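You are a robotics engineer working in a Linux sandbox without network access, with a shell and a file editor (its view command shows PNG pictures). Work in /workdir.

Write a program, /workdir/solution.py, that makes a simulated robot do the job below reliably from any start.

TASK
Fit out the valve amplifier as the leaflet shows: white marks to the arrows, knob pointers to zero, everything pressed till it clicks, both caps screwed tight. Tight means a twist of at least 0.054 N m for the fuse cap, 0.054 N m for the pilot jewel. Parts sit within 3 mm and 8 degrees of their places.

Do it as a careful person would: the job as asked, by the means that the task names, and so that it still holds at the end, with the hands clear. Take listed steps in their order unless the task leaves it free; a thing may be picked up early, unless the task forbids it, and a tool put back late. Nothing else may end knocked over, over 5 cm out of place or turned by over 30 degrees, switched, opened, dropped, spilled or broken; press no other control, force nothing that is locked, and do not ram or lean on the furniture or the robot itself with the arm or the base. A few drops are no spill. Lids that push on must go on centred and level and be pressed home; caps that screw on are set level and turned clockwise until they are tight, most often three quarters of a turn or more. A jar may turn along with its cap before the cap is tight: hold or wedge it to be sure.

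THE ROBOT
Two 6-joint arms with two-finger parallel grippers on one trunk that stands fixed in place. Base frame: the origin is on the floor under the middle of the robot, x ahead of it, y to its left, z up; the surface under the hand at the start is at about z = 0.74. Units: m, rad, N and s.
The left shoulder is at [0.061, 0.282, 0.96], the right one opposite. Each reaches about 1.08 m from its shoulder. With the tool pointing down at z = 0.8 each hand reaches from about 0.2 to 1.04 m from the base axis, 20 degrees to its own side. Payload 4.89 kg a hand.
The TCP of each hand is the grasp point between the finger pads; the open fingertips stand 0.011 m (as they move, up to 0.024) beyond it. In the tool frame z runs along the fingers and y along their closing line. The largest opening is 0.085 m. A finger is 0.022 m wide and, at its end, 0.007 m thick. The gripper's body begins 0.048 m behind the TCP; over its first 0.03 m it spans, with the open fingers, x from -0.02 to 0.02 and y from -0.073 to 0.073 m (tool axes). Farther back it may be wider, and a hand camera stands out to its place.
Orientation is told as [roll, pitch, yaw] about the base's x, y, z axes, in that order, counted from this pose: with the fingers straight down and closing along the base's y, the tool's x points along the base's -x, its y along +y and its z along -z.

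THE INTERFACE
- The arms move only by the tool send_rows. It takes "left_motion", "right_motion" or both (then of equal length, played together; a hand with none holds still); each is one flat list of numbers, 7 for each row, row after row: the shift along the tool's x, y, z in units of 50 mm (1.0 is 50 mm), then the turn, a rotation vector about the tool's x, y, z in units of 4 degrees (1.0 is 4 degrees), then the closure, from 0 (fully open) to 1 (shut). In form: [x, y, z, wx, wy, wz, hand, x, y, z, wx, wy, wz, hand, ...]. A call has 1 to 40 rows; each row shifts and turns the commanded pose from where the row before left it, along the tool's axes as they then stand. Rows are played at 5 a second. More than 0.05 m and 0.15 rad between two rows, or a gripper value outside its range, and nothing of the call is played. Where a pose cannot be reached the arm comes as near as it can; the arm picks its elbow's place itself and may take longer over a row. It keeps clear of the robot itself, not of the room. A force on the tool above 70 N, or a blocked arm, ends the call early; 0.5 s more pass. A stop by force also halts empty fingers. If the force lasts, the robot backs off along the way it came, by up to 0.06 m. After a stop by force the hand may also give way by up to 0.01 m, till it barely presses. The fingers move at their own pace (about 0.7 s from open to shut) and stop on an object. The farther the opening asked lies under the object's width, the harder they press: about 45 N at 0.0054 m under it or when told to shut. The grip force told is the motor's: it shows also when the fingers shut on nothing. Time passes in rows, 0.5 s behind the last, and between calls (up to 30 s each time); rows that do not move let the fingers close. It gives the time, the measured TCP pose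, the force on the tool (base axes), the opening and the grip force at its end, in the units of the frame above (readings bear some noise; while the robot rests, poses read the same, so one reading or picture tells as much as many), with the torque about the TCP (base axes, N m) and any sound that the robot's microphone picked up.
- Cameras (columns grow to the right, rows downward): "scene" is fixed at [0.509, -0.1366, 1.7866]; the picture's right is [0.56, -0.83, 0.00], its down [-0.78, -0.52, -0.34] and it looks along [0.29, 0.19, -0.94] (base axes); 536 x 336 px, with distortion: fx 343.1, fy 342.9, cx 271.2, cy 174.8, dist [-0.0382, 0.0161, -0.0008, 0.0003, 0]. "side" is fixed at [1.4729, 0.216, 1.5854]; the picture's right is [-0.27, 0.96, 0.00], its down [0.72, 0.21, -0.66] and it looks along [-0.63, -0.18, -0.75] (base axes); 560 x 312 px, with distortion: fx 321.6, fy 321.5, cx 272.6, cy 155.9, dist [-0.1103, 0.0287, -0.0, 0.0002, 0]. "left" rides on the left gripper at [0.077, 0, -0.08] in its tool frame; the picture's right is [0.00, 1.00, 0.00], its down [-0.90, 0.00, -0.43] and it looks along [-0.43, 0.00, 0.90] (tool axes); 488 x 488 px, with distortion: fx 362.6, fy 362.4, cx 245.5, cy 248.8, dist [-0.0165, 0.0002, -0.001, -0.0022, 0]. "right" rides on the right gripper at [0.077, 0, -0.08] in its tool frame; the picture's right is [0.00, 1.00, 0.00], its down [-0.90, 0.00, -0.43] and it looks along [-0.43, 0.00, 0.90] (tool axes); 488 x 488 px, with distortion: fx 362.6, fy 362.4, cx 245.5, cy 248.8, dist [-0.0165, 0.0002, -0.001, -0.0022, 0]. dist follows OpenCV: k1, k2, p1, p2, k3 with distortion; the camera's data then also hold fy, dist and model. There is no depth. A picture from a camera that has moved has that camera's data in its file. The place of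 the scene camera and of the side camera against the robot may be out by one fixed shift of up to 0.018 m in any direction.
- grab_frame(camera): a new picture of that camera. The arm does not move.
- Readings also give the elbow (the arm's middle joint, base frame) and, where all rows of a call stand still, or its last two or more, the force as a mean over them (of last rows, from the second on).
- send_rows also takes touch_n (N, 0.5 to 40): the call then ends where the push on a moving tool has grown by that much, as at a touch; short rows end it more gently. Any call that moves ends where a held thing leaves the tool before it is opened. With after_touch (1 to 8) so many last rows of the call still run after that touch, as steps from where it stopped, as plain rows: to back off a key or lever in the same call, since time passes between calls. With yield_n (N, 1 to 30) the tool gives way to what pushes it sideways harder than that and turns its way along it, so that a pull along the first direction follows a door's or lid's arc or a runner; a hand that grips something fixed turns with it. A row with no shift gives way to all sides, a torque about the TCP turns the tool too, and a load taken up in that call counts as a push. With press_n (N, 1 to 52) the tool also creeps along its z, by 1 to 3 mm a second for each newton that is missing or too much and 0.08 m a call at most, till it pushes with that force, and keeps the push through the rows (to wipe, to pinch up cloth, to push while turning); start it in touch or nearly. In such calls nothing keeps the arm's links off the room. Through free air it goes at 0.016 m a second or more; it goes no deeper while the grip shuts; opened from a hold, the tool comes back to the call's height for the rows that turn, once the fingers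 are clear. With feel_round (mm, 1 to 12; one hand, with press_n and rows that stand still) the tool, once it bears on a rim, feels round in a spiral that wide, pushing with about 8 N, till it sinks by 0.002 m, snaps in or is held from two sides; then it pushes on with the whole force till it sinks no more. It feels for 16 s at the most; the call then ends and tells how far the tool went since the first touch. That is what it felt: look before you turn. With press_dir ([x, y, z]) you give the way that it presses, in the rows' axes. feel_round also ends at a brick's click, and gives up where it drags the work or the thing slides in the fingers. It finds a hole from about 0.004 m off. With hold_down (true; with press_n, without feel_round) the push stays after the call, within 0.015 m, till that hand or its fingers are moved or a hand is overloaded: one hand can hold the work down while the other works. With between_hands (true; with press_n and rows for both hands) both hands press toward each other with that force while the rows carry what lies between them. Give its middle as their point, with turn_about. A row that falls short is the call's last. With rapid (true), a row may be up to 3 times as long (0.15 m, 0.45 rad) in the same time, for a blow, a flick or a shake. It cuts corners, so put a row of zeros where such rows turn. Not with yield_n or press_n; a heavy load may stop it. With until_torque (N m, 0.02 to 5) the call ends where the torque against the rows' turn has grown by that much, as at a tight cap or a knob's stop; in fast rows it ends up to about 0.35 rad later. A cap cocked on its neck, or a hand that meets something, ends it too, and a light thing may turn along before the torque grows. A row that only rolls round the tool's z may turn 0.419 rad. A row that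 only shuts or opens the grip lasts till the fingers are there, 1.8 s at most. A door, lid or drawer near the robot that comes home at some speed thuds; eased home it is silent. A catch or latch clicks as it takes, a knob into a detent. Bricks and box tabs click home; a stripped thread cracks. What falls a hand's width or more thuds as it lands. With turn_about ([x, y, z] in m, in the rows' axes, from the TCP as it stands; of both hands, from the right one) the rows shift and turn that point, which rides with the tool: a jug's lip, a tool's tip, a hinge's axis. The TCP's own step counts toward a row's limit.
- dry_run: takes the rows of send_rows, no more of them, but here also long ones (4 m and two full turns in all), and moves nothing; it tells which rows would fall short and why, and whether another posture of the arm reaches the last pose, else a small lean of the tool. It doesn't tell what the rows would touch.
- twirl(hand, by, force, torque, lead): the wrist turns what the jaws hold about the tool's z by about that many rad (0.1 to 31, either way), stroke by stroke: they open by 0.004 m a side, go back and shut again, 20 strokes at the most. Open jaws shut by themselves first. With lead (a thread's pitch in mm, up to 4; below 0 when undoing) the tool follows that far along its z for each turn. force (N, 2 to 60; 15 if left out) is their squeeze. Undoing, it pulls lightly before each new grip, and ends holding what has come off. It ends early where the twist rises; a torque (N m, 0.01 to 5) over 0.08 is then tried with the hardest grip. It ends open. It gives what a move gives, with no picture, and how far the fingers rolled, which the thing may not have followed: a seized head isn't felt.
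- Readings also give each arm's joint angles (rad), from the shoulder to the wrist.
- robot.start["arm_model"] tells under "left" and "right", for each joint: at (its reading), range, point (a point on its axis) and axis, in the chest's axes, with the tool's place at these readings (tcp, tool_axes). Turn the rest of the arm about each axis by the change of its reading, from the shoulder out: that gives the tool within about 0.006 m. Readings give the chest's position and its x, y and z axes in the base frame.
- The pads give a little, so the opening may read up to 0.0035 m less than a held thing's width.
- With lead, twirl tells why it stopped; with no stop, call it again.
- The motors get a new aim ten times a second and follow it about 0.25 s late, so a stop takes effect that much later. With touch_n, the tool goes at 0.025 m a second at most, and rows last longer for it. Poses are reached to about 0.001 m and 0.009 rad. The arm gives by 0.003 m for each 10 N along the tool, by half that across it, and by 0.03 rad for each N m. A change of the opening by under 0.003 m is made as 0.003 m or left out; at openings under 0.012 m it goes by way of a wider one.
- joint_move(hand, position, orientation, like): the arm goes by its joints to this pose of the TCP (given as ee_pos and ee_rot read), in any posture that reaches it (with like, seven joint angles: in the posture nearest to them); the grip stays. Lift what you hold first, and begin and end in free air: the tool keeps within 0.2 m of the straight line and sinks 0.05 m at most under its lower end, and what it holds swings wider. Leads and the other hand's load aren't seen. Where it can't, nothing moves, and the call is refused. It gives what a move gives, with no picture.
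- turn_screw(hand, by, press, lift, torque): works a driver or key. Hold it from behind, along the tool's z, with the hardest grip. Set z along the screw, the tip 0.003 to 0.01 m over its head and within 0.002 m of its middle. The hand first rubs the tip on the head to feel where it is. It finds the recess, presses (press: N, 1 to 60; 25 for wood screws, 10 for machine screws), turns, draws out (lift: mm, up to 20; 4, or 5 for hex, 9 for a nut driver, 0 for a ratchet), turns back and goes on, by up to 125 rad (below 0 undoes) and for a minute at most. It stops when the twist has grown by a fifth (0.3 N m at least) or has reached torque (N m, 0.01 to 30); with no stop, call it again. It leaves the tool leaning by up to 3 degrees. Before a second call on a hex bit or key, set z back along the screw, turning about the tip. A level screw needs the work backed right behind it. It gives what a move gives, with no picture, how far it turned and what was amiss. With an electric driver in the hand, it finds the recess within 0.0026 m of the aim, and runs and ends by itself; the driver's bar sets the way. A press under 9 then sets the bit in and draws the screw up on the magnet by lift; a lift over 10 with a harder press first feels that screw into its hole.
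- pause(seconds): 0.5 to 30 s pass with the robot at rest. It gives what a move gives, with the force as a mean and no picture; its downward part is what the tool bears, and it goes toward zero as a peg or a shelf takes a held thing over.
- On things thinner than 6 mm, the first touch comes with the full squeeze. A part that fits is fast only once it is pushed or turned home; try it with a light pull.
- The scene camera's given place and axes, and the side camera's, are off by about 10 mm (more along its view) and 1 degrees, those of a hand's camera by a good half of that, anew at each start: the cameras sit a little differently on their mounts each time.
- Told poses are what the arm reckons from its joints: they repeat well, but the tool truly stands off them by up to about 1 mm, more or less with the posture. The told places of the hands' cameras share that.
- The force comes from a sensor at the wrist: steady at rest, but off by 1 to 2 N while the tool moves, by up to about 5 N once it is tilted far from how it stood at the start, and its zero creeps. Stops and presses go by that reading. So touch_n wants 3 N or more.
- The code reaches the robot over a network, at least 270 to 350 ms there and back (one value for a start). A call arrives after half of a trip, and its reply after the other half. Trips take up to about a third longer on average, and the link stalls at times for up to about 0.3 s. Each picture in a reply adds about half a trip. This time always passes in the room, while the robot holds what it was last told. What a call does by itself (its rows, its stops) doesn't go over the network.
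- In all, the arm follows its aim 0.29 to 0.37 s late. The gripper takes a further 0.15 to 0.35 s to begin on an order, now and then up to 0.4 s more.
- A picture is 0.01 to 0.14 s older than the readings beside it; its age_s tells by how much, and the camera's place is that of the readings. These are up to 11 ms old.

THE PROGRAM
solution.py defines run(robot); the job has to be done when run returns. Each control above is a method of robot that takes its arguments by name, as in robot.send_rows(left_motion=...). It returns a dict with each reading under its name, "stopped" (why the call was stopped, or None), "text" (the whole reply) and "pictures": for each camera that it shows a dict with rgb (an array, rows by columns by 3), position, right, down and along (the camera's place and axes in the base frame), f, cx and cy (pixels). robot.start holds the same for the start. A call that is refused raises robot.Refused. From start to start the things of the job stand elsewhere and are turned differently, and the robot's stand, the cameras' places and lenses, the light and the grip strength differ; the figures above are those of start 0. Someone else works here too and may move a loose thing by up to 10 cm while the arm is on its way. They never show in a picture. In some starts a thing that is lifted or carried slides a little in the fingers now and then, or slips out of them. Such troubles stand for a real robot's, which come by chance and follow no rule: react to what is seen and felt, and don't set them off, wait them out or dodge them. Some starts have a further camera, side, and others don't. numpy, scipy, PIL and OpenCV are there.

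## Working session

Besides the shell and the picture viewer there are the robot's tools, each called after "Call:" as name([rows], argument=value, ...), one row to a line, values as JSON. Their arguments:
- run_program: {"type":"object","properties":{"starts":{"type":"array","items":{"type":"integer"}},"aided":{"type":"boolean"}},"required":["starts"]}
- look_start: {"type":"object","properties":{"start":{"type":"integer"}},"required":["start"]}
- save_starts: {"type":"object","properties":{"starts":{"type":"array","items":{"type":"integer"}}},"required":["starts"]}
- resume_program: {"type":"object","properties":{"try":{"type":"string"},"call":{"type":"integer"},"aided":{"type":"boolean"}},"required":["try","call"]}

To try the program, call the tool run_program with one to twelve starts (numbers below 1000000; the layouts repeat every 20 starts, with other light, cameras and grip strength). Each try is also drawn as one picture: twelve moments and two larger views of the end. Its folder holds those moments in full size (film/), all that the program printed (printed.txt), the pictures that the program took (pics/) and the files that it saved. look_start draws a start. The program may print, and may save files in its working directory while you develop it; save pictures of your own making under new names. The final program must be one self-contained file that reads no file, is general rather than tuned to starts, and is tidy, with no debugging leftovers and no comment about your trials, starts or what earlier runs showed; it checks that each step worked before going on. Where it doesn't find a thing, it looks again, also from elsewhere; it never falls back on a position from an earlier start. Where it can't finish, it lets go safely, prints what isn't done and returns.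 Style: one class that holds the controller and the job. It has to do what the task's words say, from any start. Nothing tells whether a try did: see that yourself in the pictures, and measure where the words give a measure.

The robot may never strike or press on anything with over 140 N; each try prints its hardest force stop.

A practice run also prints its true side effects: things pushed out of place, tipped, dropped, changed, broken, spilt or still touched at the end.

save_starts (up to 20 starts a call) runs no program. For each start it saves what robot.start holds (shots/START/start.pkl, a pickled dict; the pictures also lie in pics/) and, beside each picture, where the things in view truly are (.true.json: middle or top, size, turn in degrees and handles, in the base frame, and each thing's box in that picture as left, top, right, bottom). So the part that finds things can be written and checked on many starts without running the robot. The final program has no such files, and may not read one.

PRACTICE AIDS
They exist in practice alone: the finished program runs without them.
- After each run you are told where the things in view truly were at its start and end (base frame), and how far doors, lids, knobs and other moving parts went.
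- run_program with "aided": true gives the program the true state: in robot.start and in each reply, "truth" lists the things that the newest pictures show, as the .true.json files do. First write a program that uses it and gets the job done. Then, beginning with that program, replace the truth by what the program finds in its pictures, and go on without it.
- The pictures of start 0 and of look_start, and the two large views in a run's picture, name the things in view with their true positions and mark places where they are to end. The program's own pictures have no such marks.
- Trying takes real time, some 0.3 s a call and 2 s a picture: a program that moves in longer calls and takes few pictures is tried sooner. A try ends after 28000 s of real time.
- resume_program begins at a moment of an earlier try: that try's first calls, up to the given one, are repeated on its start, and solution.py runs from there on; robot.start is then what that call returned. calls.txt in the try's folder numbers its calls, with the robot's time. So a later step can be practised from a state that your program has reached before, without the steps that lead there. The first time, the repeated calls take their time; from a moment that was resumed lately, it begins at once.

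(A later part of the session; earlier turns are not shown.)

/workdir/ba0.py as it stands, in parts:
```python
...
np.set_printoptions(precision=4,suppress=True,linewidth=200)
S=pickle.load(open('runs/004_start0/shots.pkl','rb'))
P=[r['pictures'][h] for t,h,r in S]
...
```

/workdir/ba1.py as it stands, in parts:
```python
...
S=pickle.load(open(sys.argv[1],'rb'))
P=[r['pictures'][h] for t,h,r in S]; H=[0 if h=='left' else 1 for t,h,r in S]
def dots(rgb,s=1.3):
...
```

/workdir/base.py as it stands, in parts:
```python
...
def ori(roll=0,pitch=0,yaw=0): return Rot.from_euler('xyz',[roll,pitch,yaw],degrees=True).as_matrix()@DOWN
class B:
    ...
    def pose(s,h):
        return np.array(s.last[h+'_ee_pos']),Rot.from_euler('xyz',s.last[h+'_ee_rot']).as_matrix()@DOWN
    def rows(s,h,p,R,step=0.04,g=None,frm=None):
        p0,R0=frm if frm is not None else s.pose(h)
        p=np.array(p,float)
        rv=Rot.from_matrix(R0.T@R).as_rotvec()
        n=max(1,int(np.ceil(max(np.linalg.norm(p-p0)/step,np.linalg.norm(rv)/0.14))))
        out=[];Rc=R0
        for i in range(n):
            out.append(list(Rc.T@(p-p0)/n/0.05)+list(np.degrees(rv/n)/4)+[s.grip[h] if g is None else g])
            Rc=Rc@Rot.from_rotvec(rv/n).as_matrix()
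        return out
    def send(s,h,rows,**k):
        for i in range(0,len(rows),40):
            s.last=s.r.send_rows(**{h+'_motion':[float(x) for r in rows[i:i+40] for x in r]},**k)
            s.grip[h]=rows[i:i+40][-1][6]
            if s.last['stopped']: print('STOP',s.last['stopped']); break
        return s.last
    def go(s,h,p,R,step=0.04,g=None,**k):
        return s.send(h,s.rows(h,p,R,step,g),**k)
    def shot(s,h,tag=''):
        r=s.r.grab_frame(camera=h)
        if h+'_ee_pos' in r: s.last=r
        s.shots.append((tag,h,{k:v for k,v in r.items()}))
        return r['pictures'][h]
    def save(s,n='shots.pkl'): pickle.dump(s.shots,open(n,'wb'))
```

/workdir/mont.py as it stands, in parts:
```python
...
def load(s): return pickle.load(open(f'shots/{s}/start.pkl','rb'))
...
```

```bash
cd /workdir; cat >> base.py <<'E'
    def st(s,h,tag=''):
        r=s.last
        snd=[l for l in r['text'].split('\n') if not l.startswith(('left_','right_','chest','clock','left joints','right joints'))]
        print(f"{tag:12s} t={r['clock']:.1f} p={np.round(np.array(r[h+'_ee_pos'])*1000,1)} r={np.round(np.degrees(r[h+'_ee_rot']),1)} F={r[h+'_wrist_force']} T={r[h+'_torque']} w={r[h+'_width']} gf={r[h+'_finger_force']} {snd}")
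    def still(s,h,n=1,g=None,**k):
        return s.send(h,[[0]*6+[s.grip[h] if g is None else g]]*n,**k)
    def rel(s,h,d,n=1,rot=(0,0,0),g=None,**k):
        R=s.pose(h)[1]
        return s.send(h,[list(R.T@np.array(d,float)/n/0.05)+[x/4/n for x in rot]+[s.grip[h] if g is None else g]]*n,**k)
    def truth(s,name=''):
        r=s.r.grab_frame(camera='scene')
        for t in r['truth']:
            if name in t['name']: print('   ',t['name'],t['centre'],t['yaw'],t['tilt'],t['foot_top_z'],{k:v for k,v in t.items() if k not in('name','centre','yaw','tilt','foot_top_z','box')})
def G(w): return float(np.clip(1-w/0.085,0,1))
E
cat > x3.py <<'E'
def run(robot):
    b=B(robot); h='left'
    b.go(h,[0.925,0.265,0.90],ori(),g=G(0.05)); b.st(h,'above')
    for i in range(3): b.still(h); b.st(h,'zero')
    for i in range(5): b.rel(h,[0.0002,0,0]); b.st(h,'+.2x')
    for i in range(5): b.rel(h,[-0.0002,0,0]); b.st(h,'-.2x')
    b.go(h,[0.925,0.265,0.84],ori()); b.st(h,'down'); b.shot(h,'pre')
    b.still(h,1,g=1); b.st(h,'grip'); b.shot(h,'grip')
    b.rel(h,[0,0,0.03],3); b.st(h,'lift'); b.shot(h,'lift')
    b.rel(h,[0,0,0.13],5); b.st(h,'lift'); b.truth('power')
    b.go(h,[0.918,-0.05,1.0],ori(0,0,-15)); b.st(h,'over')
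    b.go(h,[0.918,-0.05,0.91],ori(0,0,-15)); b.st(h,'over'); b.shot(h,'over'); b.truth('power')
    b.rel(h,[0,0,-0.03],15,touch_n=4); b.st(h,'touch'); b.shot(h,'touch')
    for f in (5,10,15,20,25):
        b.still(h,5,press_n=f); b.st(h,f'press{f}')
    b.shot(h,'pressed'); b.truth('power')
    b.save()
E
cat base.py x3.py > solution.py
```

```text
(no output)
```

Call:
run_program(starts=[0], aided=true)

```text
start 0: the program ran to its end; ended at 48 s after 35 calls; force stops 0; side effects: va power0 is still touched; picture: runs/005_start0/film.png
truly, at the start (base frame, m): mains fuse middle [0.758, 0.335, 0.765], turned -90.0 degrees; rectifier valve middle [0.925, 0.405, 0.802], turned -75.0 degrees; power valve middle [0.925, 0.265, 0.802], turned -75.0 degrees; power valve middle [0.925, 0.335, 0.802], turned -89.0 degrees; can capacitor middle [0.84, 0.265, 0.787], turned -101.0 degrees; can capacitor middle [0.84, 0.405, 0.787], turned -112.0 degrees; input transformer middle [0.84, 0.335, 0.78], turned -96.0 degrees; preamp valve middle [0.925, -0.225, 0.791], turned -95.0 degrees; preamp valve middle [0.925, -0.295, 0.791], turned -113.0 degrees; preamp valve middle [0.925, -0.365, 0.791], turned -113.0 degrees; valve shield middle [0.84, -0.225, 0.791], turned -90.0 degrees; valve shield middle [0.84, -0.295, 0.791], turned -90.0 degrees; valve shield middle [0.84, -0.365, 0.791], turned -90.0 degrees; pilot bulb middle [0.758, 0.265, 0.763], turned -90.0 degrees; fuse cap middle [0.69, 0.37, 0.762], turned -90.0 degrees; pilot jewel middle [0.69, 0.3, 0.764], turned -90.0 degrees
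truly, at the end (base frame, m): rectifier valve middle [0.925, 0.405, 0.802], turned -75.0 degrees; power valve middle [0.921, 0.209, 0.9], turned -77.0 degrees; power valve middle [0.925, 0.335, 0.802], turned -89.0 degrees; can capacitor middle [0.84, 0.265, 0.787], turned -101.0 degrees; can capacitor middle [0.84, 0.405, 0.787], turned -112.0 degrees; input transformer middle [0.84, 0.335, 0.78], turned -96.0 degrees; preamp valve middle [0.925, -0.225, 0.791], turned -95.0 degrees; preamp valve middle [0.925, -0.295, 0.791], turned -113.0 degrees; preamp valve middle [0.925, -0.365, 0.791], turned -113.0 degrees; valve shield middle [0.84, -0.225, 0.791], turned -90.0 degrees; valve shield middle [0.84, -0.295, 0.791], turned -90.0 degrees; valve shield middle [0.84, -0.365, 0.791], turned -90.0 degrees; fuse cap middle [0.69, 0.37, 0.762], turned -90.0 degrees; pilot jewel middle [0.69, 0.3, 0.764], turned -90.0 degrees; red pointer knob middle [0.76, -0.365, 0.759], turned -65.0 degrees; cream pointer knob middle [0.76, -0.225, 0.759], turned -82.0 degrees
899.7] r=[0. 0. 0.] F=[0.1, 0.1, -0.8] T=[-0.02, 0.01, 0.01] w=0.0504 gf=0.1 []
-.2x         t=18.6 p=[925.6 265.4 899.7] r=[0. 0. 0.] F=[0.2, 0.1, -0.6] T=[-0.03, 0.01, 0.0] w=0.0504 gf=0.2 []
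down         t=20.0 p=[924.8 264.5 839.6] r=[0. 0. 0.] F=[-0.2, -0.4, -0.2] T=[0.05, -0.04, 0.02] w=0.0504 gf=0.1 []
grip         t=23.0 p=[924.9 264.5 839.9] r=[-0.1  0.   0. ] F=[-0.3, -0.6, -0.1] T=[0.02, -0.03, 0.01] w=0.0359 gf=44.4 []
lift         t=25.1 p=[924.6 264.9 869.4] r=[0. 0. 0.] F=[0.0, 0.0, -1.5] T=[0.0, -0.01, 0.0] w=0.0359 gf=45.0 []
lift         t=27.6 p=[924.  265.2 999.7] r=[-0.1 -0.1  0. ] F=[0.3, -0.1, -1.5] T=[0.02, 0.05, -0.01] w=0.0359 gf=44.9 []
    power valve [0.924, 0.266, 0.962] -74.0 0 [0.911, 1.013] {'size': [0.037, 0.036, 0.101]}
    power valve [0.925, 0.335, 0.802] -89.0 0 [0.752, 0.853] {'size': [0.037, 0.036, 0.101]}
over         t=29.3 p=[922.  245.  999.1] r=[ 0.2 -0.5 -1.1] F=[0.1, 0.0, -0.9] T=[0.0, 0.02, -0.02] w=0.0359 gf=45.0 ['left hand out of reach, approached as far as the arm can: row 1 (row 1: joint 3 at its end (1 is at the shoulder); short by 0.02 m and 0.017 rad)']
over         t=30.8 p=[919.5 208.9 987.7] r=[-0.2 -0.8 -2.6] F=[0.4, 0.4, -1.2] T=[-0.06, 0.06, 0.01] w=0.0359 gf=44.4 ['left hand out of reach, approached as far as the arm can: row 2 (row 2: joint 3 at its end (1 is at the shoulder); short by 0.039 m and 0.035 rad)']
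    power valve [0.92, 0.209, 0.95] -77.0 1 [0.899, 1.001] {'size': [0.037, 0.036, 0.101]}
    power valve [0.925, 0.335, 0.802] -89.0 0 [0.752, 0.853] {'size': [0.037, 0.036, 0.101]}
touch        t=35.9 p=[919.6 209.3 958. ] r=[-0.2 -0.8 -2.6] F=[0.5, 0.1, -1.1] T=[-0.02, 0.07, 0.03] w=0.0359 gf=44.6 []
press5       t=38.5 p=[919.7 209.2 946.5] r=[-0.2 -0.8 -2.6] F=[0.3, 0.3, -1.0] T=[-0.04, 0.05, 0.02] w=0.0359 gf=44.6 []
press10      t=40.5 p=[919.3 209.4 938. ] r=[-0.5 -0.9 -2.6] F=[-0.1, 0.8, 11.4] T=[-0.15, 0.12, 0.01] w=0.0359 gf=45.1 []
press15      t=42.6 p=[919.4 209.4 938. ] r=[-0.5 -1.  -2.6] F=[-0.5, 0.9, 13.9] T=[-0.2, 0.16, 0.01] w=0.0359 gf=44.8 []
press20      t=44.5 p=[920.2 209.6 937.7] r=[-0.7 -1.1 -2.6] F=[-0.3, 1.1, 18.5] T=[-0.29, 0.19, 0.01] w=0.0359 gf=44.9 []
press25      t=46.6 p=[920.4 209.8 937.7] r=[-0.8 -1.3 -2.6] F=[-1.8, 1.3, 24.7] T=[-0.36, 0.18, -0.01] w=0.0359 gf=45.5 []
    power valve [0.921, 0.209, 0.9] -77.0 1 [0.849, 0.951] {'size': [0.037, 0.036, 0.101]}
    power valve [0.925, 0.335, 0.802] -89.0 0 [0.752, 0.853] {'size': [0.037, 0.036, 0.101]}
```

```bash
cd /workdir; cat runs/005_start0/printed.txt | head -20; cat > sv.py <<'E'
import pickle,cv2,numpy as np,sys
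S=pickle.load(open(sys.argv[1]+'/shots.pkl','rb'))
idx=[int(i) for i in sys.argv[3:]] or range(len(S))
ims=[]
for i in idx:
    t,h,r=S[i]; im=np.ascontiguousarray(r['pictures'][h]['rgb'][::-1,::-1]); 
    if im.shape[0]!=488: im=cv2.resize(im[::-1,::-1],(488,488))
    cv2.putText(im,f'{i} {t}',(5,480),0,0.6,(255,0,255),2); ims.append(im)
nc=int(sys.argv[2])
while len(ims)%nc: ims.append(ims[0]*0)
cv2.imwrite('v/a.png',np.vstack([np.hstack(ims[i:i+nc]) for i in range(0,len(ims),nc)])[...,::-1])
E
python3 sv.py runs/005_start0 3
```

```text
above        t=2.5 p=[925.4 264.8 900.2] r=[0.  0.1 0. ] F=[0.3, -0.2, -0.6] T=[0.01, 0.04, -0.01] w=0.0504 gf=0.0 []
zero         t=3.7 p=[925.3 264.9 899.8] r=[0. 0. 0.] F=[0.2, 0.2, -0.7] T=[-0.04, 0.03, 0.01] w=0.0504 gf=0.1 []
zero         t=5.0 p=[925.3 264.9 899.8] r=[0. 0. 0.] F=[0.2, 0.3, -0.8] T=[-0.06, 0.03, -0.01] w=0.0504 gf=0.1 []
zero         t=6.2 p=[925.3 264.9 899.8] r=[0. 0. 0.] F=[0.0, 0.2, -0.8] T=[-0.03, 0.0, 0.0] w=0.0504 gf=0.0 []
+.2x         t=7.4 p=[925.3 264.9 899.8] r=[0. 0. 0.] F=[0.3, 0.3, -0.6] T=[-0.06, 0.04, 0.0] w=0.0504 gf=0.0 []
+.2x         t=8.6 p=[925.3 264.9 899.8] r=[0. 0. 0.] F=[0.1, 0.3, -0.7] T=[-0.06, 0.02, 0.0] w=0.0504 gf=0.1 []
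+.2x         t=9.8 p=[925.3 264.9 899.8] r=[0. 0. 0.] F=[0.0, 0.2, -0.7] T=[-0.03, 0.0, 0.0] w=0.0504 gf=0.0 []
+.2x         t=11.0 p=[926.1 265.4 899.7] r=[0. 0. 0.] F=[-0.2, -0.1, -1.0] T=[0.01, -0.03, 0.01] w=0.0504 gf=0.3 []
+.2x         t=12.4 p=[926.1 265.4 899.8] r=[0. 0. 0.] F=[0.0, -0.1, -0.8] T=[0.0, -0.02, 0.0] w=0.0504 gf=0.1 []
-.2x         t=13.7 p=[926.1 265.4 899.8] r=[0. 0. 0.] F=[-0.1, 0.0, -0.7] T=[0.0, -0.03, 0.01] w=0.0504 gf=0.0 []
-.2x         t=14.8 p=[926.1 265.4 899.8] r=[0. 0. 0.] F=[-0.1, -0.2, -0.7] T=[0.02, -0.03, 0.0] w=0.0504 gf=0.0 []
-.2x         t=16.0 p=[925.5 265.2 899.9] r=[ 0.  -0.1  0. ] F=[0.0, 0.1, -0.8] T=[-0.02, -0.01, 0.0] w=0.0504 gf=0.1 []
-.2x         t=17.3 p=[925.6 265.4 899.7] r=[0. 0. 0.] F=[0.1, 0.1, -0.8] T=[-0.02, 0.01, 0.01] w=0.0504 gf=0.1 []
-.2x         t=18.6 p=[925.6 265.4 899.7] r=[0. 0. 0.] F=[0.2, 0.1, -0.6] T=[-0.03, 0.01, 0.0] w=0.0504 gf=0.2 []
down         t=20.0 p=[924.8 264.5 839.6] r=[0. 0. 0.] F=[-0.2, -0.4, -0.2] T=[0.05, -0.04, 0.02] w=0.0504 gf=0.1 []
grip         t=23.0 p=[924.9 264.5 839.9] r=[-0.1  0.   0. ] F=[-0.3, -0.6, -0.1] T=[0.02, -0.03, 0.01] w=0.0359 gf=44.4 []
lift         t=25.1 p=[924.6 264.9 869.4] r=[0. 0. 0.] F=[0.0, 0.0, -1.5] T=[0.0, -0.01, 0.0] w=0.0359 gf=45.0 []
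lift         t=27.6 p=[924.  265.2 999.7] r=[-0.1 -0.1  0. ] F=[0.3, -0.1, -1.5] T=[0.02, 0.05, -0.01] w=0.0359 gf=44.9 []
    power valve [0.924, 0.266, 0.962] -74.0 0 [0.911, 1.013] {'size': [0.037, 0.036, 0.101]}
    power valve [0.925, 0.335, 0.802] -89.0 0 [0.752, 0.853] {'size': [0.037, 0.036, 0.101]}
```

View /workdir/v/a.png

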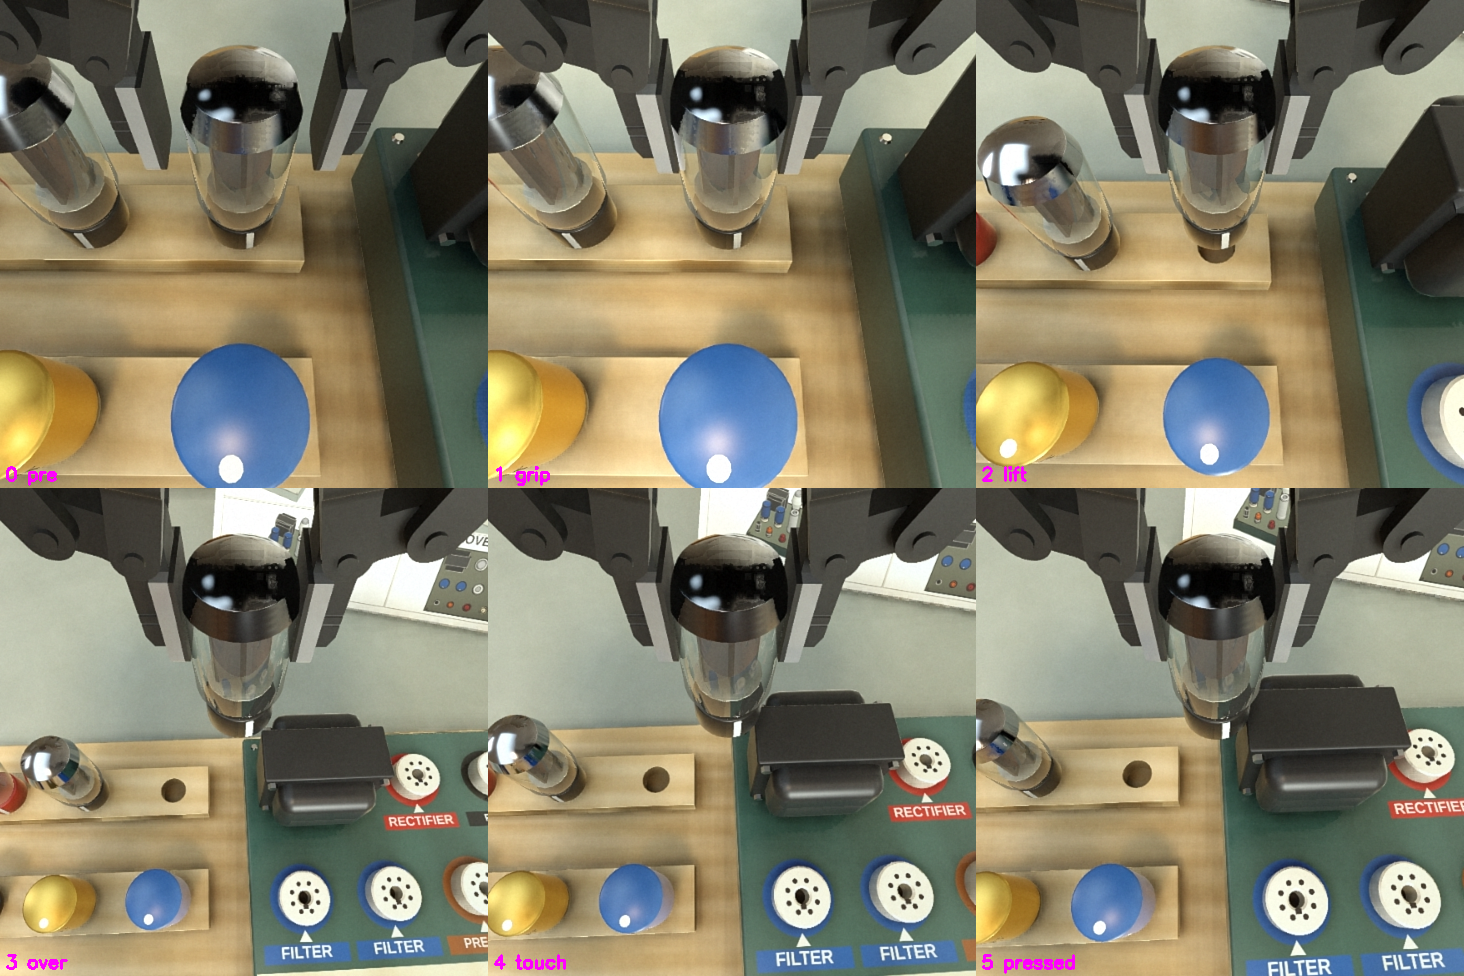

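```bash
cd /workdir; cat > kin.py <<'E'
import numpy as np,pickle
from scipy.spatial.transform import Rotation as Rot
from scipy.optimize import least_squares
from base import ori
M=pickle.load(open('shots/0/start.pkl','rb'))['arm_model']
def fk(h,q):
    m=M[h];R=np.eye(3);t=np.zeros(3)
    for a,p,q0,qi in zip(m['axis'],m['point'],m['at'],q):
        Ri=Rot.from_rotvec(np.array(a)*(qi-q0)).as_matrix(); p=np.array(p)
        t=t+R@(p-Ri@p);R=R@Ri
    return R@m['tcp']+t+[0,0,0.96],R@np.array(m['tool_axes']).T
def ik(h,p,R):
    m=M[h];idx=[0,1,3,4,5,6];rg=np.array(m['range'])[idx]
    def f(x):
        q=np.zeros(7);q[idx]=x;P,Q=fk(h,q)
        return np.r_[P-p,0.3*Rot.from_matrix(Q@R.T).as_rotvec()]
    r=least_squares(f,np.array(m['at'])[idx],bounds=rg.T)
    return r.x,np.linalg.norm(r.fun)
if __name__=='__main__':
    for h,p,yaws in [('left',(0.918,-0.05,0.92),(0,-20,20)),('left',(0.918,0.012,0.92),(0,-20)),('left',(0.918,0.075,0.92),(0,-20)),('left',(0.84,0.075,1.0),(0,)),('left',(0.838,-0.13,0.87),(0,-20)),('left',(0.78,-0.05,0.93),(0,)),('right',(0.838,0.05,0.9),(0,20)),('right',(0.838,0.05,0.97),(0,20)),('right',(0.77,0.06,0.88),(0,))]:
        for yaw in yaws:
            print(h,p,yaw,' '.join('%d:%.2f%s'%(t,(r:=ik(h,np.array(p),ori(0,-t,yaw)))[0][2],'!' if r[1]>1e-3 else '') for t in (0,5,10,15,20,25,30,35)))
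E
python3 kin.py
```

```text
left (0.918, -0.05, 0.92) 0 0:0.03! 5:0.03! 10:0.03! 15:0.03! 20:0.05 25:0.41 30:0.56 35:0.67
left (0.918, -0.05, 0.92) -20 0:0.03! 5:0.03! 10:0.03! 15:0.03! 20:0.31 25:0.53 30:0.67 35:0.78
left (0.918, -0.05, 0.92) 20 0:0.03! 5:0.03! 10:0.03! 15:0.03! 20:0.03! 25:0.03! 30:0.24 35:0.40
left (0.918, 0.012, 0.92) 0 0:0.03! 5:0.03! 10:0.03! 15:0.35 20:0.55 25:0.69 30:0.79 35:0.88
left (0.918, 0.012, 0.92) -20 0:0.03! 5:0.03! 10:0.03! 15:0.42 20:0.62 25:0.76 30:0.87 35:0.95
left (0.918, 0.075, 0.92) 0 0:0.03! 5:0.03! 10:0.43 15:0.62 20:0.76 25:0.87 30:0.96 35:1.03
left (0.918, 0.075, 0.92) -20 0:0.03! 5:0.03 10:0.47 15:0.66 20:0.80 25:0.91 30:1.01 35:1.09
left (0.84, 0.075, 1.0) 0 0:0.48 5:0.66 10:0.80 15:0.92 20:1.03 25:1.12 30:1.20 35:1.27
left (0.838, -0.13, 0.87) 0 0:0.03! 5:0.03! 10:0.03! 15:0.36 20:0.53 25:0.66 30:0.75 35:0.82
left (0.838, -0.13, 0.87) -20 0:0.03! 5:0.03! 10:0.16 15:0.47 20:0.64 25:0.76 30:0.86 35:0.94
left (0.78, -0.05, 0.93) 0 0:0.62 5:0.76 10:0.87 15:0.97 20:1.06 25:1.14 30:1.20 35:1.26
right (0.838, 0.05, 0.9) 0 0:0.03! 5:0.41 10:0.59 15:0.73 20:0.84 25:0.93 30:1.01 35:1.07
right (0.838, 0.05, 0.9) 20 0:0.03! 5:0.44 10:0.64 15:0.79 20:0.90 25:1.00 30:1.09 35:1.16
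right (0.838, 0.05, 0.97) 0 0:0.03! 5:0.03 10:0.42 15:0.61 20:0.74 25:0.85 30:0.94 35:1.01
right (0.838, 0.05, 0.97) 20 0:0.03! 5:0.13 10:0.48 15:0.67 20:0.81 25:0.92 30:1.02 35:1.10
right (0.77, 0.06, 0.88) 0 0:0.73 5:0.85 10:0.95 15:1.04 20:1.12 25:1.19 30:1.24 35:1.30
```

```bash
cd /workdir; python3 - <<'E'
s=open('base.py').read()
s=s.replace("p0,R0=frm if frm is not None else s.pose(h)","p0,R0=frm if frm is not None else s.base(h)")
s=s.replace("""            s.grip[h]=rows[i:i+40][-1][6]
""","""            s.grip[h]=rows[i:i+40][-1][6]
            p,R=s.cmd[h]
            for r in rows[i:i+40]:
                p=p+R@np.array(r[:3])*0.05; R=R@Rot.from_rotvec(np.radians(np.array(r[3:6])*4)).as_matrix()
            s.cmd[h]=(p,R)
            if s.last['stopped'] or 'press_n' in k or 'yield_n' in k or 'out of reach' in s.last['text']: s.cmd[h]=s.pose(h)
""")
s=s.replace("    def rows(s","    def base(s,h): return s.cmd[h]\n    def dn(s,h): return [float(x) for x in s.pose(h)[1].T@np.array([0,0,-1.])]\n    def rows(s")
s=s.replace("R=s.pose(h)[1]\n        return s.send","R=s.cmd[h][1]\n        return s.send")
open('base.py','w').write(s)
E
cat > x3.py <<'E'
def run(robot):
    b=B(robot); h='left'
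    for (src,yaw,name,w),dst,off in [(((0.925,0.265,0.838),15,'power',0.05),(0.918,-0.05),(0,0,0)),(((0.925,0.335,0.838),1,'power',0.05),(0.918,0.012),(0.0015,0,0)),(((0.925,0.405,0.826),15,'rect',0.056),(0.918,0.075),(0,0,8))]:
        src=np.array(src); R=ori(0,-30,yaw)
        b.go(h,[0.88,src[1],0.97],R,g=G(w))
        b.go(h,src+[0,0,0.06],R); b.shot(h,'above')
        b.go(h,src,R); b.st(h,'down')
        b.still(h,1,g=1); b.st(h,'grip')
        b.rel(h,[0,0,0.03],3); b.rel(h,[0,0,0.13],4); b.st(h,'lift'); b.shot(h,'lift')
        R=ori(0,-30,off[2]); z=src[2]+0.812-0.752
        b.go(h,[0.85,0.12,0.99],R); b.st(h,'via')
        b.go(h,[0.85,dst[1],z+0.025],R); b.st(h,'via')
        b.go(h,[dst[0]+off[0],dst[1]+off[1],z+0.02],R); b.st(h,'over'); b.shot(h,'over'); b.truth(name)
        b.go(h,[dst[0]+off[0],dst[1]+off[1],z+0.004],R); b.st(h,'over')
        b.rel(h,[0,0,-0.024],12,touch_n=3); b.st(h,'touch'); b.shot(h,'touch')
        for f in (5,10,15,20,25):
            b.still(h,5,press_n=f,press_dir=b.dn(h)); b.st(h,f'press{f}')
        b.shot(h,'pressed'); b.truth(name)
        b.still(h,1,g=G(w)); b.st(h,'open')
        b.rel(h,[-0.04,0,0.06],3); b.truth(name)
    b.save()
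E
cat base.py x3.py > solution.py
```

```text
(no output)
```

Call:
run_program(starts=[0], aided=true)

```text
start 0: the program ran to its end; ended at 122 s after 78 calls; force stops 0; side effects: none; picture: runs/006_start0/film.png
truly, at the start (base frame, m): mains fuse middle [0.758, 0.335, 0.765], turned -90.0 degrees; rectifier valve middle [0.925, 0.405, 0.802], turned -75.0 degrees; power valve middle [0.925, 0.265, 0.802], turned -75.0 degrees; power valve middle [0.925, 0.335, 0.802], turned -89.0 degrees; can capacitor middle [0.84, 0.265, 0.787], turned -101.0 degrees; can capacitor middle [0.84, 0.405, 0.787], turned -112.0 degrees; input transformer middle [0.84, 0.335, 0.78], turned -96.0 degrees; preamp valve middle [0.925, -0.225, 0.791], turned -95.0 degrees; preamp valve middle [0.925, -0.295, 0.791], turned -113.0 degrees; preamp valve middle [0.925, -0.365, 0.791], turned -113.0 degrees; valve shield middle [0.84, -0.225, 0.791], turned -90.0 degrees; valve shield middle [0.84, -0.295, 0.791], turned -90.0 degrees; valve shield middle [0.84, -0.365, 0.791], turned -90.0 degrees; pilot bulb middle [0.758, 0.265, 0.763], turned -90.0 degrees; fuse cap middle [0.69, 0.37, 0.762], turned -90.0 degrees; pilot jewel middle [0.69, 0.3, 0.764], turned -90.0 degrees
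truly, at the end (base frame, m): rectifier valve middle [0.918, 0.075, 0.849], turned -82.0 degrees; power valve middle [0.917, -0.05, 0.85], turned -91.0 degrees; power valve middle [0.915, 0.012, 0.851], turned -86.0 degrees; can capacitor middle [0.84, 0.265, 0.787], turned -101.0 degrees; can capacitor middle [0.84, 0.405, 0.787], turned -112.0 degrees; input transformer middle [0.84, 0.335, 0.78], turned -96.0 degrees; preamp valve middle [0.925, -0.225, 0.791], turned -95.0 degrees; preamp valve middle [0.925, -0.295, 0.791], turned -113.0 degrees; preamp valve middle [0.925, -0.365, 0.791], turned -113.0 degrees; valve shield middle [0.84, -0.225, 0.791], turned -90.0 degrees; valve shield middle [0.84, -0.295, 0.791], turned -90.0 degrees; valve shield middle [0.84, -0.365, 0.791], turned -90.0 degrees; fuse cap middle [0.69, 0.37, 0.762], turned -90.0 degrees; pilot jewel middle [0.69, 0.3, 0.764], turned -90.0 degrees; red pointer knob middle [0.76, -0.365, 0.759], turned -65.0 degrees; cream pointer knob middle [0.76, -0.225, 0.759], turned -82.0 degrees
7, 0.036, 0.101]}
    power valve [0.918, 0.012, 0.849] -90.0 0 [0.798, 0.899] {'size': [0.037, 0.036, 0.101]}
down         t=88.2 p=[927.3 405.2 812.3] r=[  0.3 -30.1  14.8] F=[0.3, 1.6, 0.1] T=[-0.22, 0.06, -0.1] w=0.0559 gf=0.0 []
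grip         t=90.4 p=[927.1 405.2 812.3] r=[  0.3 -30.1  14.7] F=[0.1, 1.6, 0.4] T=[-0.2, 0.06, -0.09] w=0.0411 gf=43.7 []
lift         t=94.0 p=[927.6 404.7 972.2] r=[  0.3 -30.   14.7] F=[0.5, 1.4, -0.9] T=[-0.18, 0.02, -0.1] w=0.0411 gf=43.8 []
via          t=98.0 p=[852.4 120.6 974.5] r=[  0.2 -30.    7.7] F=[0.5, 1.7, -0.5] T=[-0.23, 0.07, -0.1] w=0.0411 gf=44.0 []
via          t=99.6 p=[852.   76.  894.6] r=[  0.2 -30.    7.6] F=[0.5, 1.5, 0.0] T=[-0.2, 0.12, -0.1] w=0.0411 gf=43.6 []
over         t=101.9 p=[920.3  75.1 890.7] r=[  0.2 -30.    7.7] F=[0.2, 1.4, -0.2] T=[-0.19, 0.04, -0.1] w=0.0411 gf=44.0 []
    rectifier valve [0.919, 0.075, 0.881] -82.0 0 [0.83, 0.931] {'size': [0.042, 0.041, 0.101]}
over         t=104.2 p=[920.2  75.4 875.9] r=[ -0.2 -30.    7.8] F=[-0.6, 2.5, 2.6] T=[-0.34, 0.04, -0.13] w=0.0411 gf=43.6 []
STOP stopped in row 4 (left hand): the force on the tool changed by as much as was asked; the commanded pose now lies on the row's line, as far along as the tool got
touch        t=105.8 p=[920.2  76.  874.4] r=[ -0.4 -30.    7.8] F=[-0.4, 2.8, -0.5] T=[-0.23, 0.05, -0.16] w=0.0411 gf=43.2 ["stopped in row 4 (left hand): the force on the tool changed by as much as was asked; the commanded pose now lies on the row's line, as far along as the tool got"]
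press5       t=108.4 p=[920.4  75.6 874.9] r=[ -0.2 -30.    7.9] F=[-0.8, 2.7, 4.8] T=[-0.42, 0.08, -0.13] w=0.0411 gf=43.9 []
press10      t=110.4 p=[919.7  75.3 869.3] r=[ -0.3 -30.    7.9] F=[-0.8, 3.5, 5.8] T=[-0.54, 0.1, -0.19] w=0.0411 gf=43.0 []
press15      t=112.5 p=[919.5  75.  863.8] r=[ -0.2 -30.1   7.9] F=[-0.4, 3.6, 9.7] T=[-0.47, 0.14, -0.18] w=0.0411 gf=43.6 []
press20      t=114.7 p=[919.7  75.7 858.5] r=[ -0.6 -30.2   8.2] F=[-1.5, 4.4, 15.0] T=[-0.62, 0.2, -0.12] w=0.0411 gf=43.5 ['heard: snap']
press25      t=116.7 p=[919.7  75.6 858.4] r=[ -0.6 -30.5   8.2] F=[-2.7, 5.1, 25.2] T=[-0.57, 0.21, -0.13] w=0.0411 gf=44.1 []
    rectifier valve [0.918, 0.075, 0.849] -82.0 1 [0.798, 0.9] {'size': [0.042, 0.041, 0.101]}
open         t=120.2 p=[920.   75.7 857.7] r=[ -1.  -30.6   8.3] F=[0.7, 3.5, -2.2] T=[-0.41, 0.06, -0.23] w=0.0549 gf=0.0 []
    rectifier valve [0.918, 0.075, 0.849] -82.0 1 [0.798, 0.9] {'size': [0.042, 0.041, 0.101]}
```

```bash
cd /workdir; cat runs/006_start0/printed.txt | head -48; python3 sv.py runs/006_start0 4 0 1 2 4 5 8 9 10 11 12 13 14
```

```text
down         t=5.7 p=[924.6 265.1 837.9] r=[  0.1 -30.1  15. ] F=[0.3, 1.7, 0.2] T=[-0.25, 0.06, -0.1] w=0.0504 gf=0.0 []
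grip         t=8.1 p=[924.5 265.  837.8] r=[  0.1 -30.1  15. ] F=[0.3, 1.5, 0.2] T=[-0.22, 0.06, -0.09] w=0.0369 gf=44.2 []
lift         t=11.6 p=[924.9 265.1 997.9] r=[  0.1 -30.   15. ] F=[0.1, 1.4, -0.5] T=[-0.2, 0.02, -0.12] w=0.0369 gf=44.0 []
via          t=14.2 p=[850.  119.9 990.3] r=[  0.1 -30.1   0.1] F=[0.5, 1.7, -0.6] T=[-0.22, 0.08, -0.14] w=0.0369 gf=44.4 []
via          t=17.2 p=[849.8 -49.8 923.9] r=[  0.1 -30.    0.2] F=[0.4, 1.7, -0.3] T=[-0.24, 0.08, -0.11] w=0.0369 gf=44.1 []
over         t=19.7 p=[917.8 -50.7 917.7] r=[  0.1 -30.    0.1] F=[0.2, 1.3, -0.4] T=[-0.18, 0.04, -0.09] w=0.0369 gf=44.4 []
    power valve [0.919, -0.05, 0.883] -89.0 0 [0.832, 0.933] {'size': [0.037, 0.036, 0.101]}
    power valve [0.925, 0.335, 0.802] -89.0 0 [0.752, 0.853] {'size': [0.037, 0.036, 0.101]}
over         t=22.0 p=[918.1 -50.2 901.6] r=[  0.1 -30.    0.2] F=[0.6, 1.8, -0.6] T=[-0.24, 0.06, -0.12] w=0.0369 gf=44.1 []
STOP stopped in row 6 (left hand): the force on the tool changed by as much as was asked; the commanded pose now lies on the row's line, as far along as the tool got
touch        t=24.2 p=[917.3 -50.6 894.7] r=[  0.1 -29.9   0.2] F=[-0.3, 1.3, 0.7] T=[-0.2, 0.1, -0.1] w=0.0369 gf=43.7 ["stopped in row 6 (left hand): the force on the tool changed by as much as was asked; the commanded pose now lies on the row's line, as far along as the tool got"]
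press5       t=26.8 p=[917.1 -50.5 894.3] r=[  0.  -29.9   0.2] F=[-1.1, 1.1, 4.3] T=[-0.16, 0.2, -0.08] w=0.0369 gf=44.1 []
press10      t=28.8 p=[917.4 -50.4 889.6] r=[ -0.1 -29.9   0.3] F=[-2.4, 0.7, 6.9] T=[-0.24, 0.28, -0.1] w=0.0369 gf=43.8 []
press15      t=30.8 p=[917.2 -50.3 887.9] r=[ -0.2 -30.    0.3] F=[-3.0, 1.2, 13.1] T=[-0.2, 0.32, -0.09] w=0.0369 gf=43.8 []
press20      t=32.8 p=[917.1 -50.5 883.8] r=[  0.  -30.3   0.2] F=[-3.2, 1.2, 18.0] T=[-0.06, 0.33, -0.07] w=0.0369 gf=44.4 ['heard: snap']
press25      t=34.8 p=[916.9 -50.5 883.7] r=[  0.  -30.5   0.2] F=[-3.7, 2.0, 25.5] T=[-0.01, 0.39, -0.07] w=0.0369 gf=44.0 []
    power valve [0.918, -0.05, 0.848] -89.0 0 [0.798, 0.899] {'size': [0.037, 0.036, 0.101]}
    power valve [0.925, 0.335, 0.802] -89.0 0 [0.752, 0.853] {'size': [0.037, 0.036, 0.101]}
open         t=38.4 p=[916.8 -50.6 883.7] r=[  0.  -30.6   0.2] F=[0.7, 1.1, 0.7] T=[-0.15, 0.15, -0.07] w=0.0504 gf=0.1 []
    power valve [0.918, -0.05, 0.848] -89.0 0 [0.798, 0.899] {'size': [0.037, 0.036, 0.101]}
    power valve [0.925, 0.335, 0.802] -89.0 0 [0.752, 0.853] {'size': [0.037, 0.036, 0.101]}
down         t=47.4 p=[926.7 334.5 821.1] r=[  0.  -29.6   0.9] F=[0.1, 1.3, 0.0] T=[-0.18, 0.02, -0.09] w=0.0504 gf=0.0 []
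grip         t=49.8 p=[926.6 334.7 820.8] r=[  0.  -29.6   0.9] F=[0.2, 1.2, 0.1] T=[-0.18, 0.05, -0.08] w=0.0369 gf=45.4 []
lift         t=53.2 p=[928.4 334.9 980.5] r=[  0.  -29.5   0.9] F=[0.3, 1.2, -0.9] T=[-0.19, 0.0, -0.1] w=0.0369 gf=44.6 []
via          t=56.0 p=[853.  119.8 973.8] r=[  0.  -29.7   0. ] F=[0.2, 1.6, -0.6] T=[-0.2, 0.04, -0.12] w=0.0369 gf=44.6 []
via          t=58.7 p=[851.6  12.2 906.1] r=[  0.  -29.5   0. ] F=[0.5, 1.0, -0.6] T=[-0.14, 0.08, -0.07] w=0.0369 gf=45.0 []
over         t=61.0 p=[921.   11.8 900.6] r=[  0.  -29.5   0. ] F=[0.4, 1.2, -0.5] T=[-0.15, 0.07, -0.08] w=0.0369 gf=44.4 []
    power valve [0.918, -0.05, 0.848] -89.0 0 [0.798, 0.899] {'size': [0.037, 0.036, 0.101]}
    power valve [0.92, 0.012, 0.883] -90.0 0 [0.832, 0.933] {'size': [0.037, 0.036, 0.101]}
over         t=63.3 p=[921.2  11.8 885.2] r=[  0.  -29.5   0. ] F=[0.5, 1.0, -0.5] T=[-0.13, 0.08, -0.06] w=0.0369 gf=45.0 []
STOP stopped in row 6 (left hand): the force on the tool changed by as much as was asked; the commanded pose now lies on the row's line, as far along as the tool got
touch        t=65.4 p=[920.9  11.9 879. ] r=[  0.  -29.4   0. ] F=[0.0, 1.0, 0.4] T=[-0.14, 0.13, -0.07] w=0.0369 gf=44.7 ["stopped in row 6 (left hand): the force on the tool changed by as much as was asked; the commanded pose now lies on the row's line, as far along as the tool got"]
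press5       t=67.9 p=[920.1  11.5 877.9] r=[ -0.1 -29.3   0. ] F=[-2.3, 1.0, 3.7] T=[-0.2, 0.21, -0.08] w=0.0369 gf=44.5 []
press10      t=70.0 p=[919.7  11.6 873.1] r=[  0.  -28.9  -0.1] F=[-4.7, 1.7, 4.4] T=[-0.14, 0.46, -0.08] w=0.0369 gf=45.1 []
press15      t=72.0 p=[919.5  11.6 870.8] r=[  0.  -29.   -0.1] F=[-6.9, 2.8, 13.3] T=[-0.12, 0.59, -0.09] w=0.0369 gf=44.9 []
press20      t=74.0 p=[919.3  11.8 866.7] r=[ -0.4 -29.4   0.2] F=[-5.9, 4.3, 15.5] T=[-0.29, 0.43, -0.12] w=0.0369 gf=44.3 ['heard: snap']
press25      t=76.0 p=[919.3  11.7 866.6] r=[ -0.3 -29.5   0.1] F=[-8.9, 3.9, 24.6] T=[-0.18, 0.54, -0.09] w=0.0369 gf=45.1 []
    power valve [0.918, -0.051, 0.849] -89.0 1 [0.798, 0.9] {'size': [0.037, 0.036, 0.101]}
    power valve [0.918, 0.012, 0.849] -90.0 0 [0.798, 0.899] {'size': [0.037, 0.036, 0.101]}
open         t=79.3 p=[919.6  12.8 866.8] r=[ -0.5 -29.6   0.2] F=[0.5, 3.9, 0.5] T=[-0.26, 0.07, -0.09] w=0.0497 gf=0.0 []
    power valve [0.917, -0.05, 0.85] -91.0 1 [0.799, 0.9] {'size': [0.037, 0.036, 0.101]}
    power valve [0.918, 0.012, 0.849] -90.0 0 [0.798, 0.899] {'size': [0.037, 0.036, 0.101]}
down         t=88.2 p=[927.3 405.2 812.3] r=[  0.3 -30.1  14.8] F=[0.3, 1.6, 0.1] T=[-0.22, 0.06, -0.1] w=0.0559 gf=0.0 []
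grip         t=90.4 p=[927.1 405.2 812.3] r=[  0.3 -30.1  14.7] F=[0.1, 1.6, 0.4] T=[-0.2, 0.06, -0.09] w=0.0411 gf=43.7 []
lift         t=94.0 p=[927.6 404.7 972.2] r=[  0.3 -30.   14.7] F=[0.5, 1.4, -0.9] T=[-0.18, 0.02, -0.1] w=0.0411 gf=43.8 []
via          t=98.0 p=[852.4 120.6 974.5] r=[  0.2 -30.    7.7] F=[0.5, 1.7, -0.5] T=[-0.23, 0.07, -0.1] w=0.0411 gf=44.0 []
via          t=99.6 p=[852.   76.  894.6] r=[  0.2 -30.    7.6] F=[0.5, 1.5, 0.0] T=[-0.2, 0.12, -0.1] w=0.0411 gf=43.6 []
over         t=101.9 p=[920.3  75.1 890.7] r=[  0.2 -30.    7.7] F=[0.2, 1.4, -0.2] T=[-0.19, 0.04, -0.1] w=0.0411 gf=44.0 []
```

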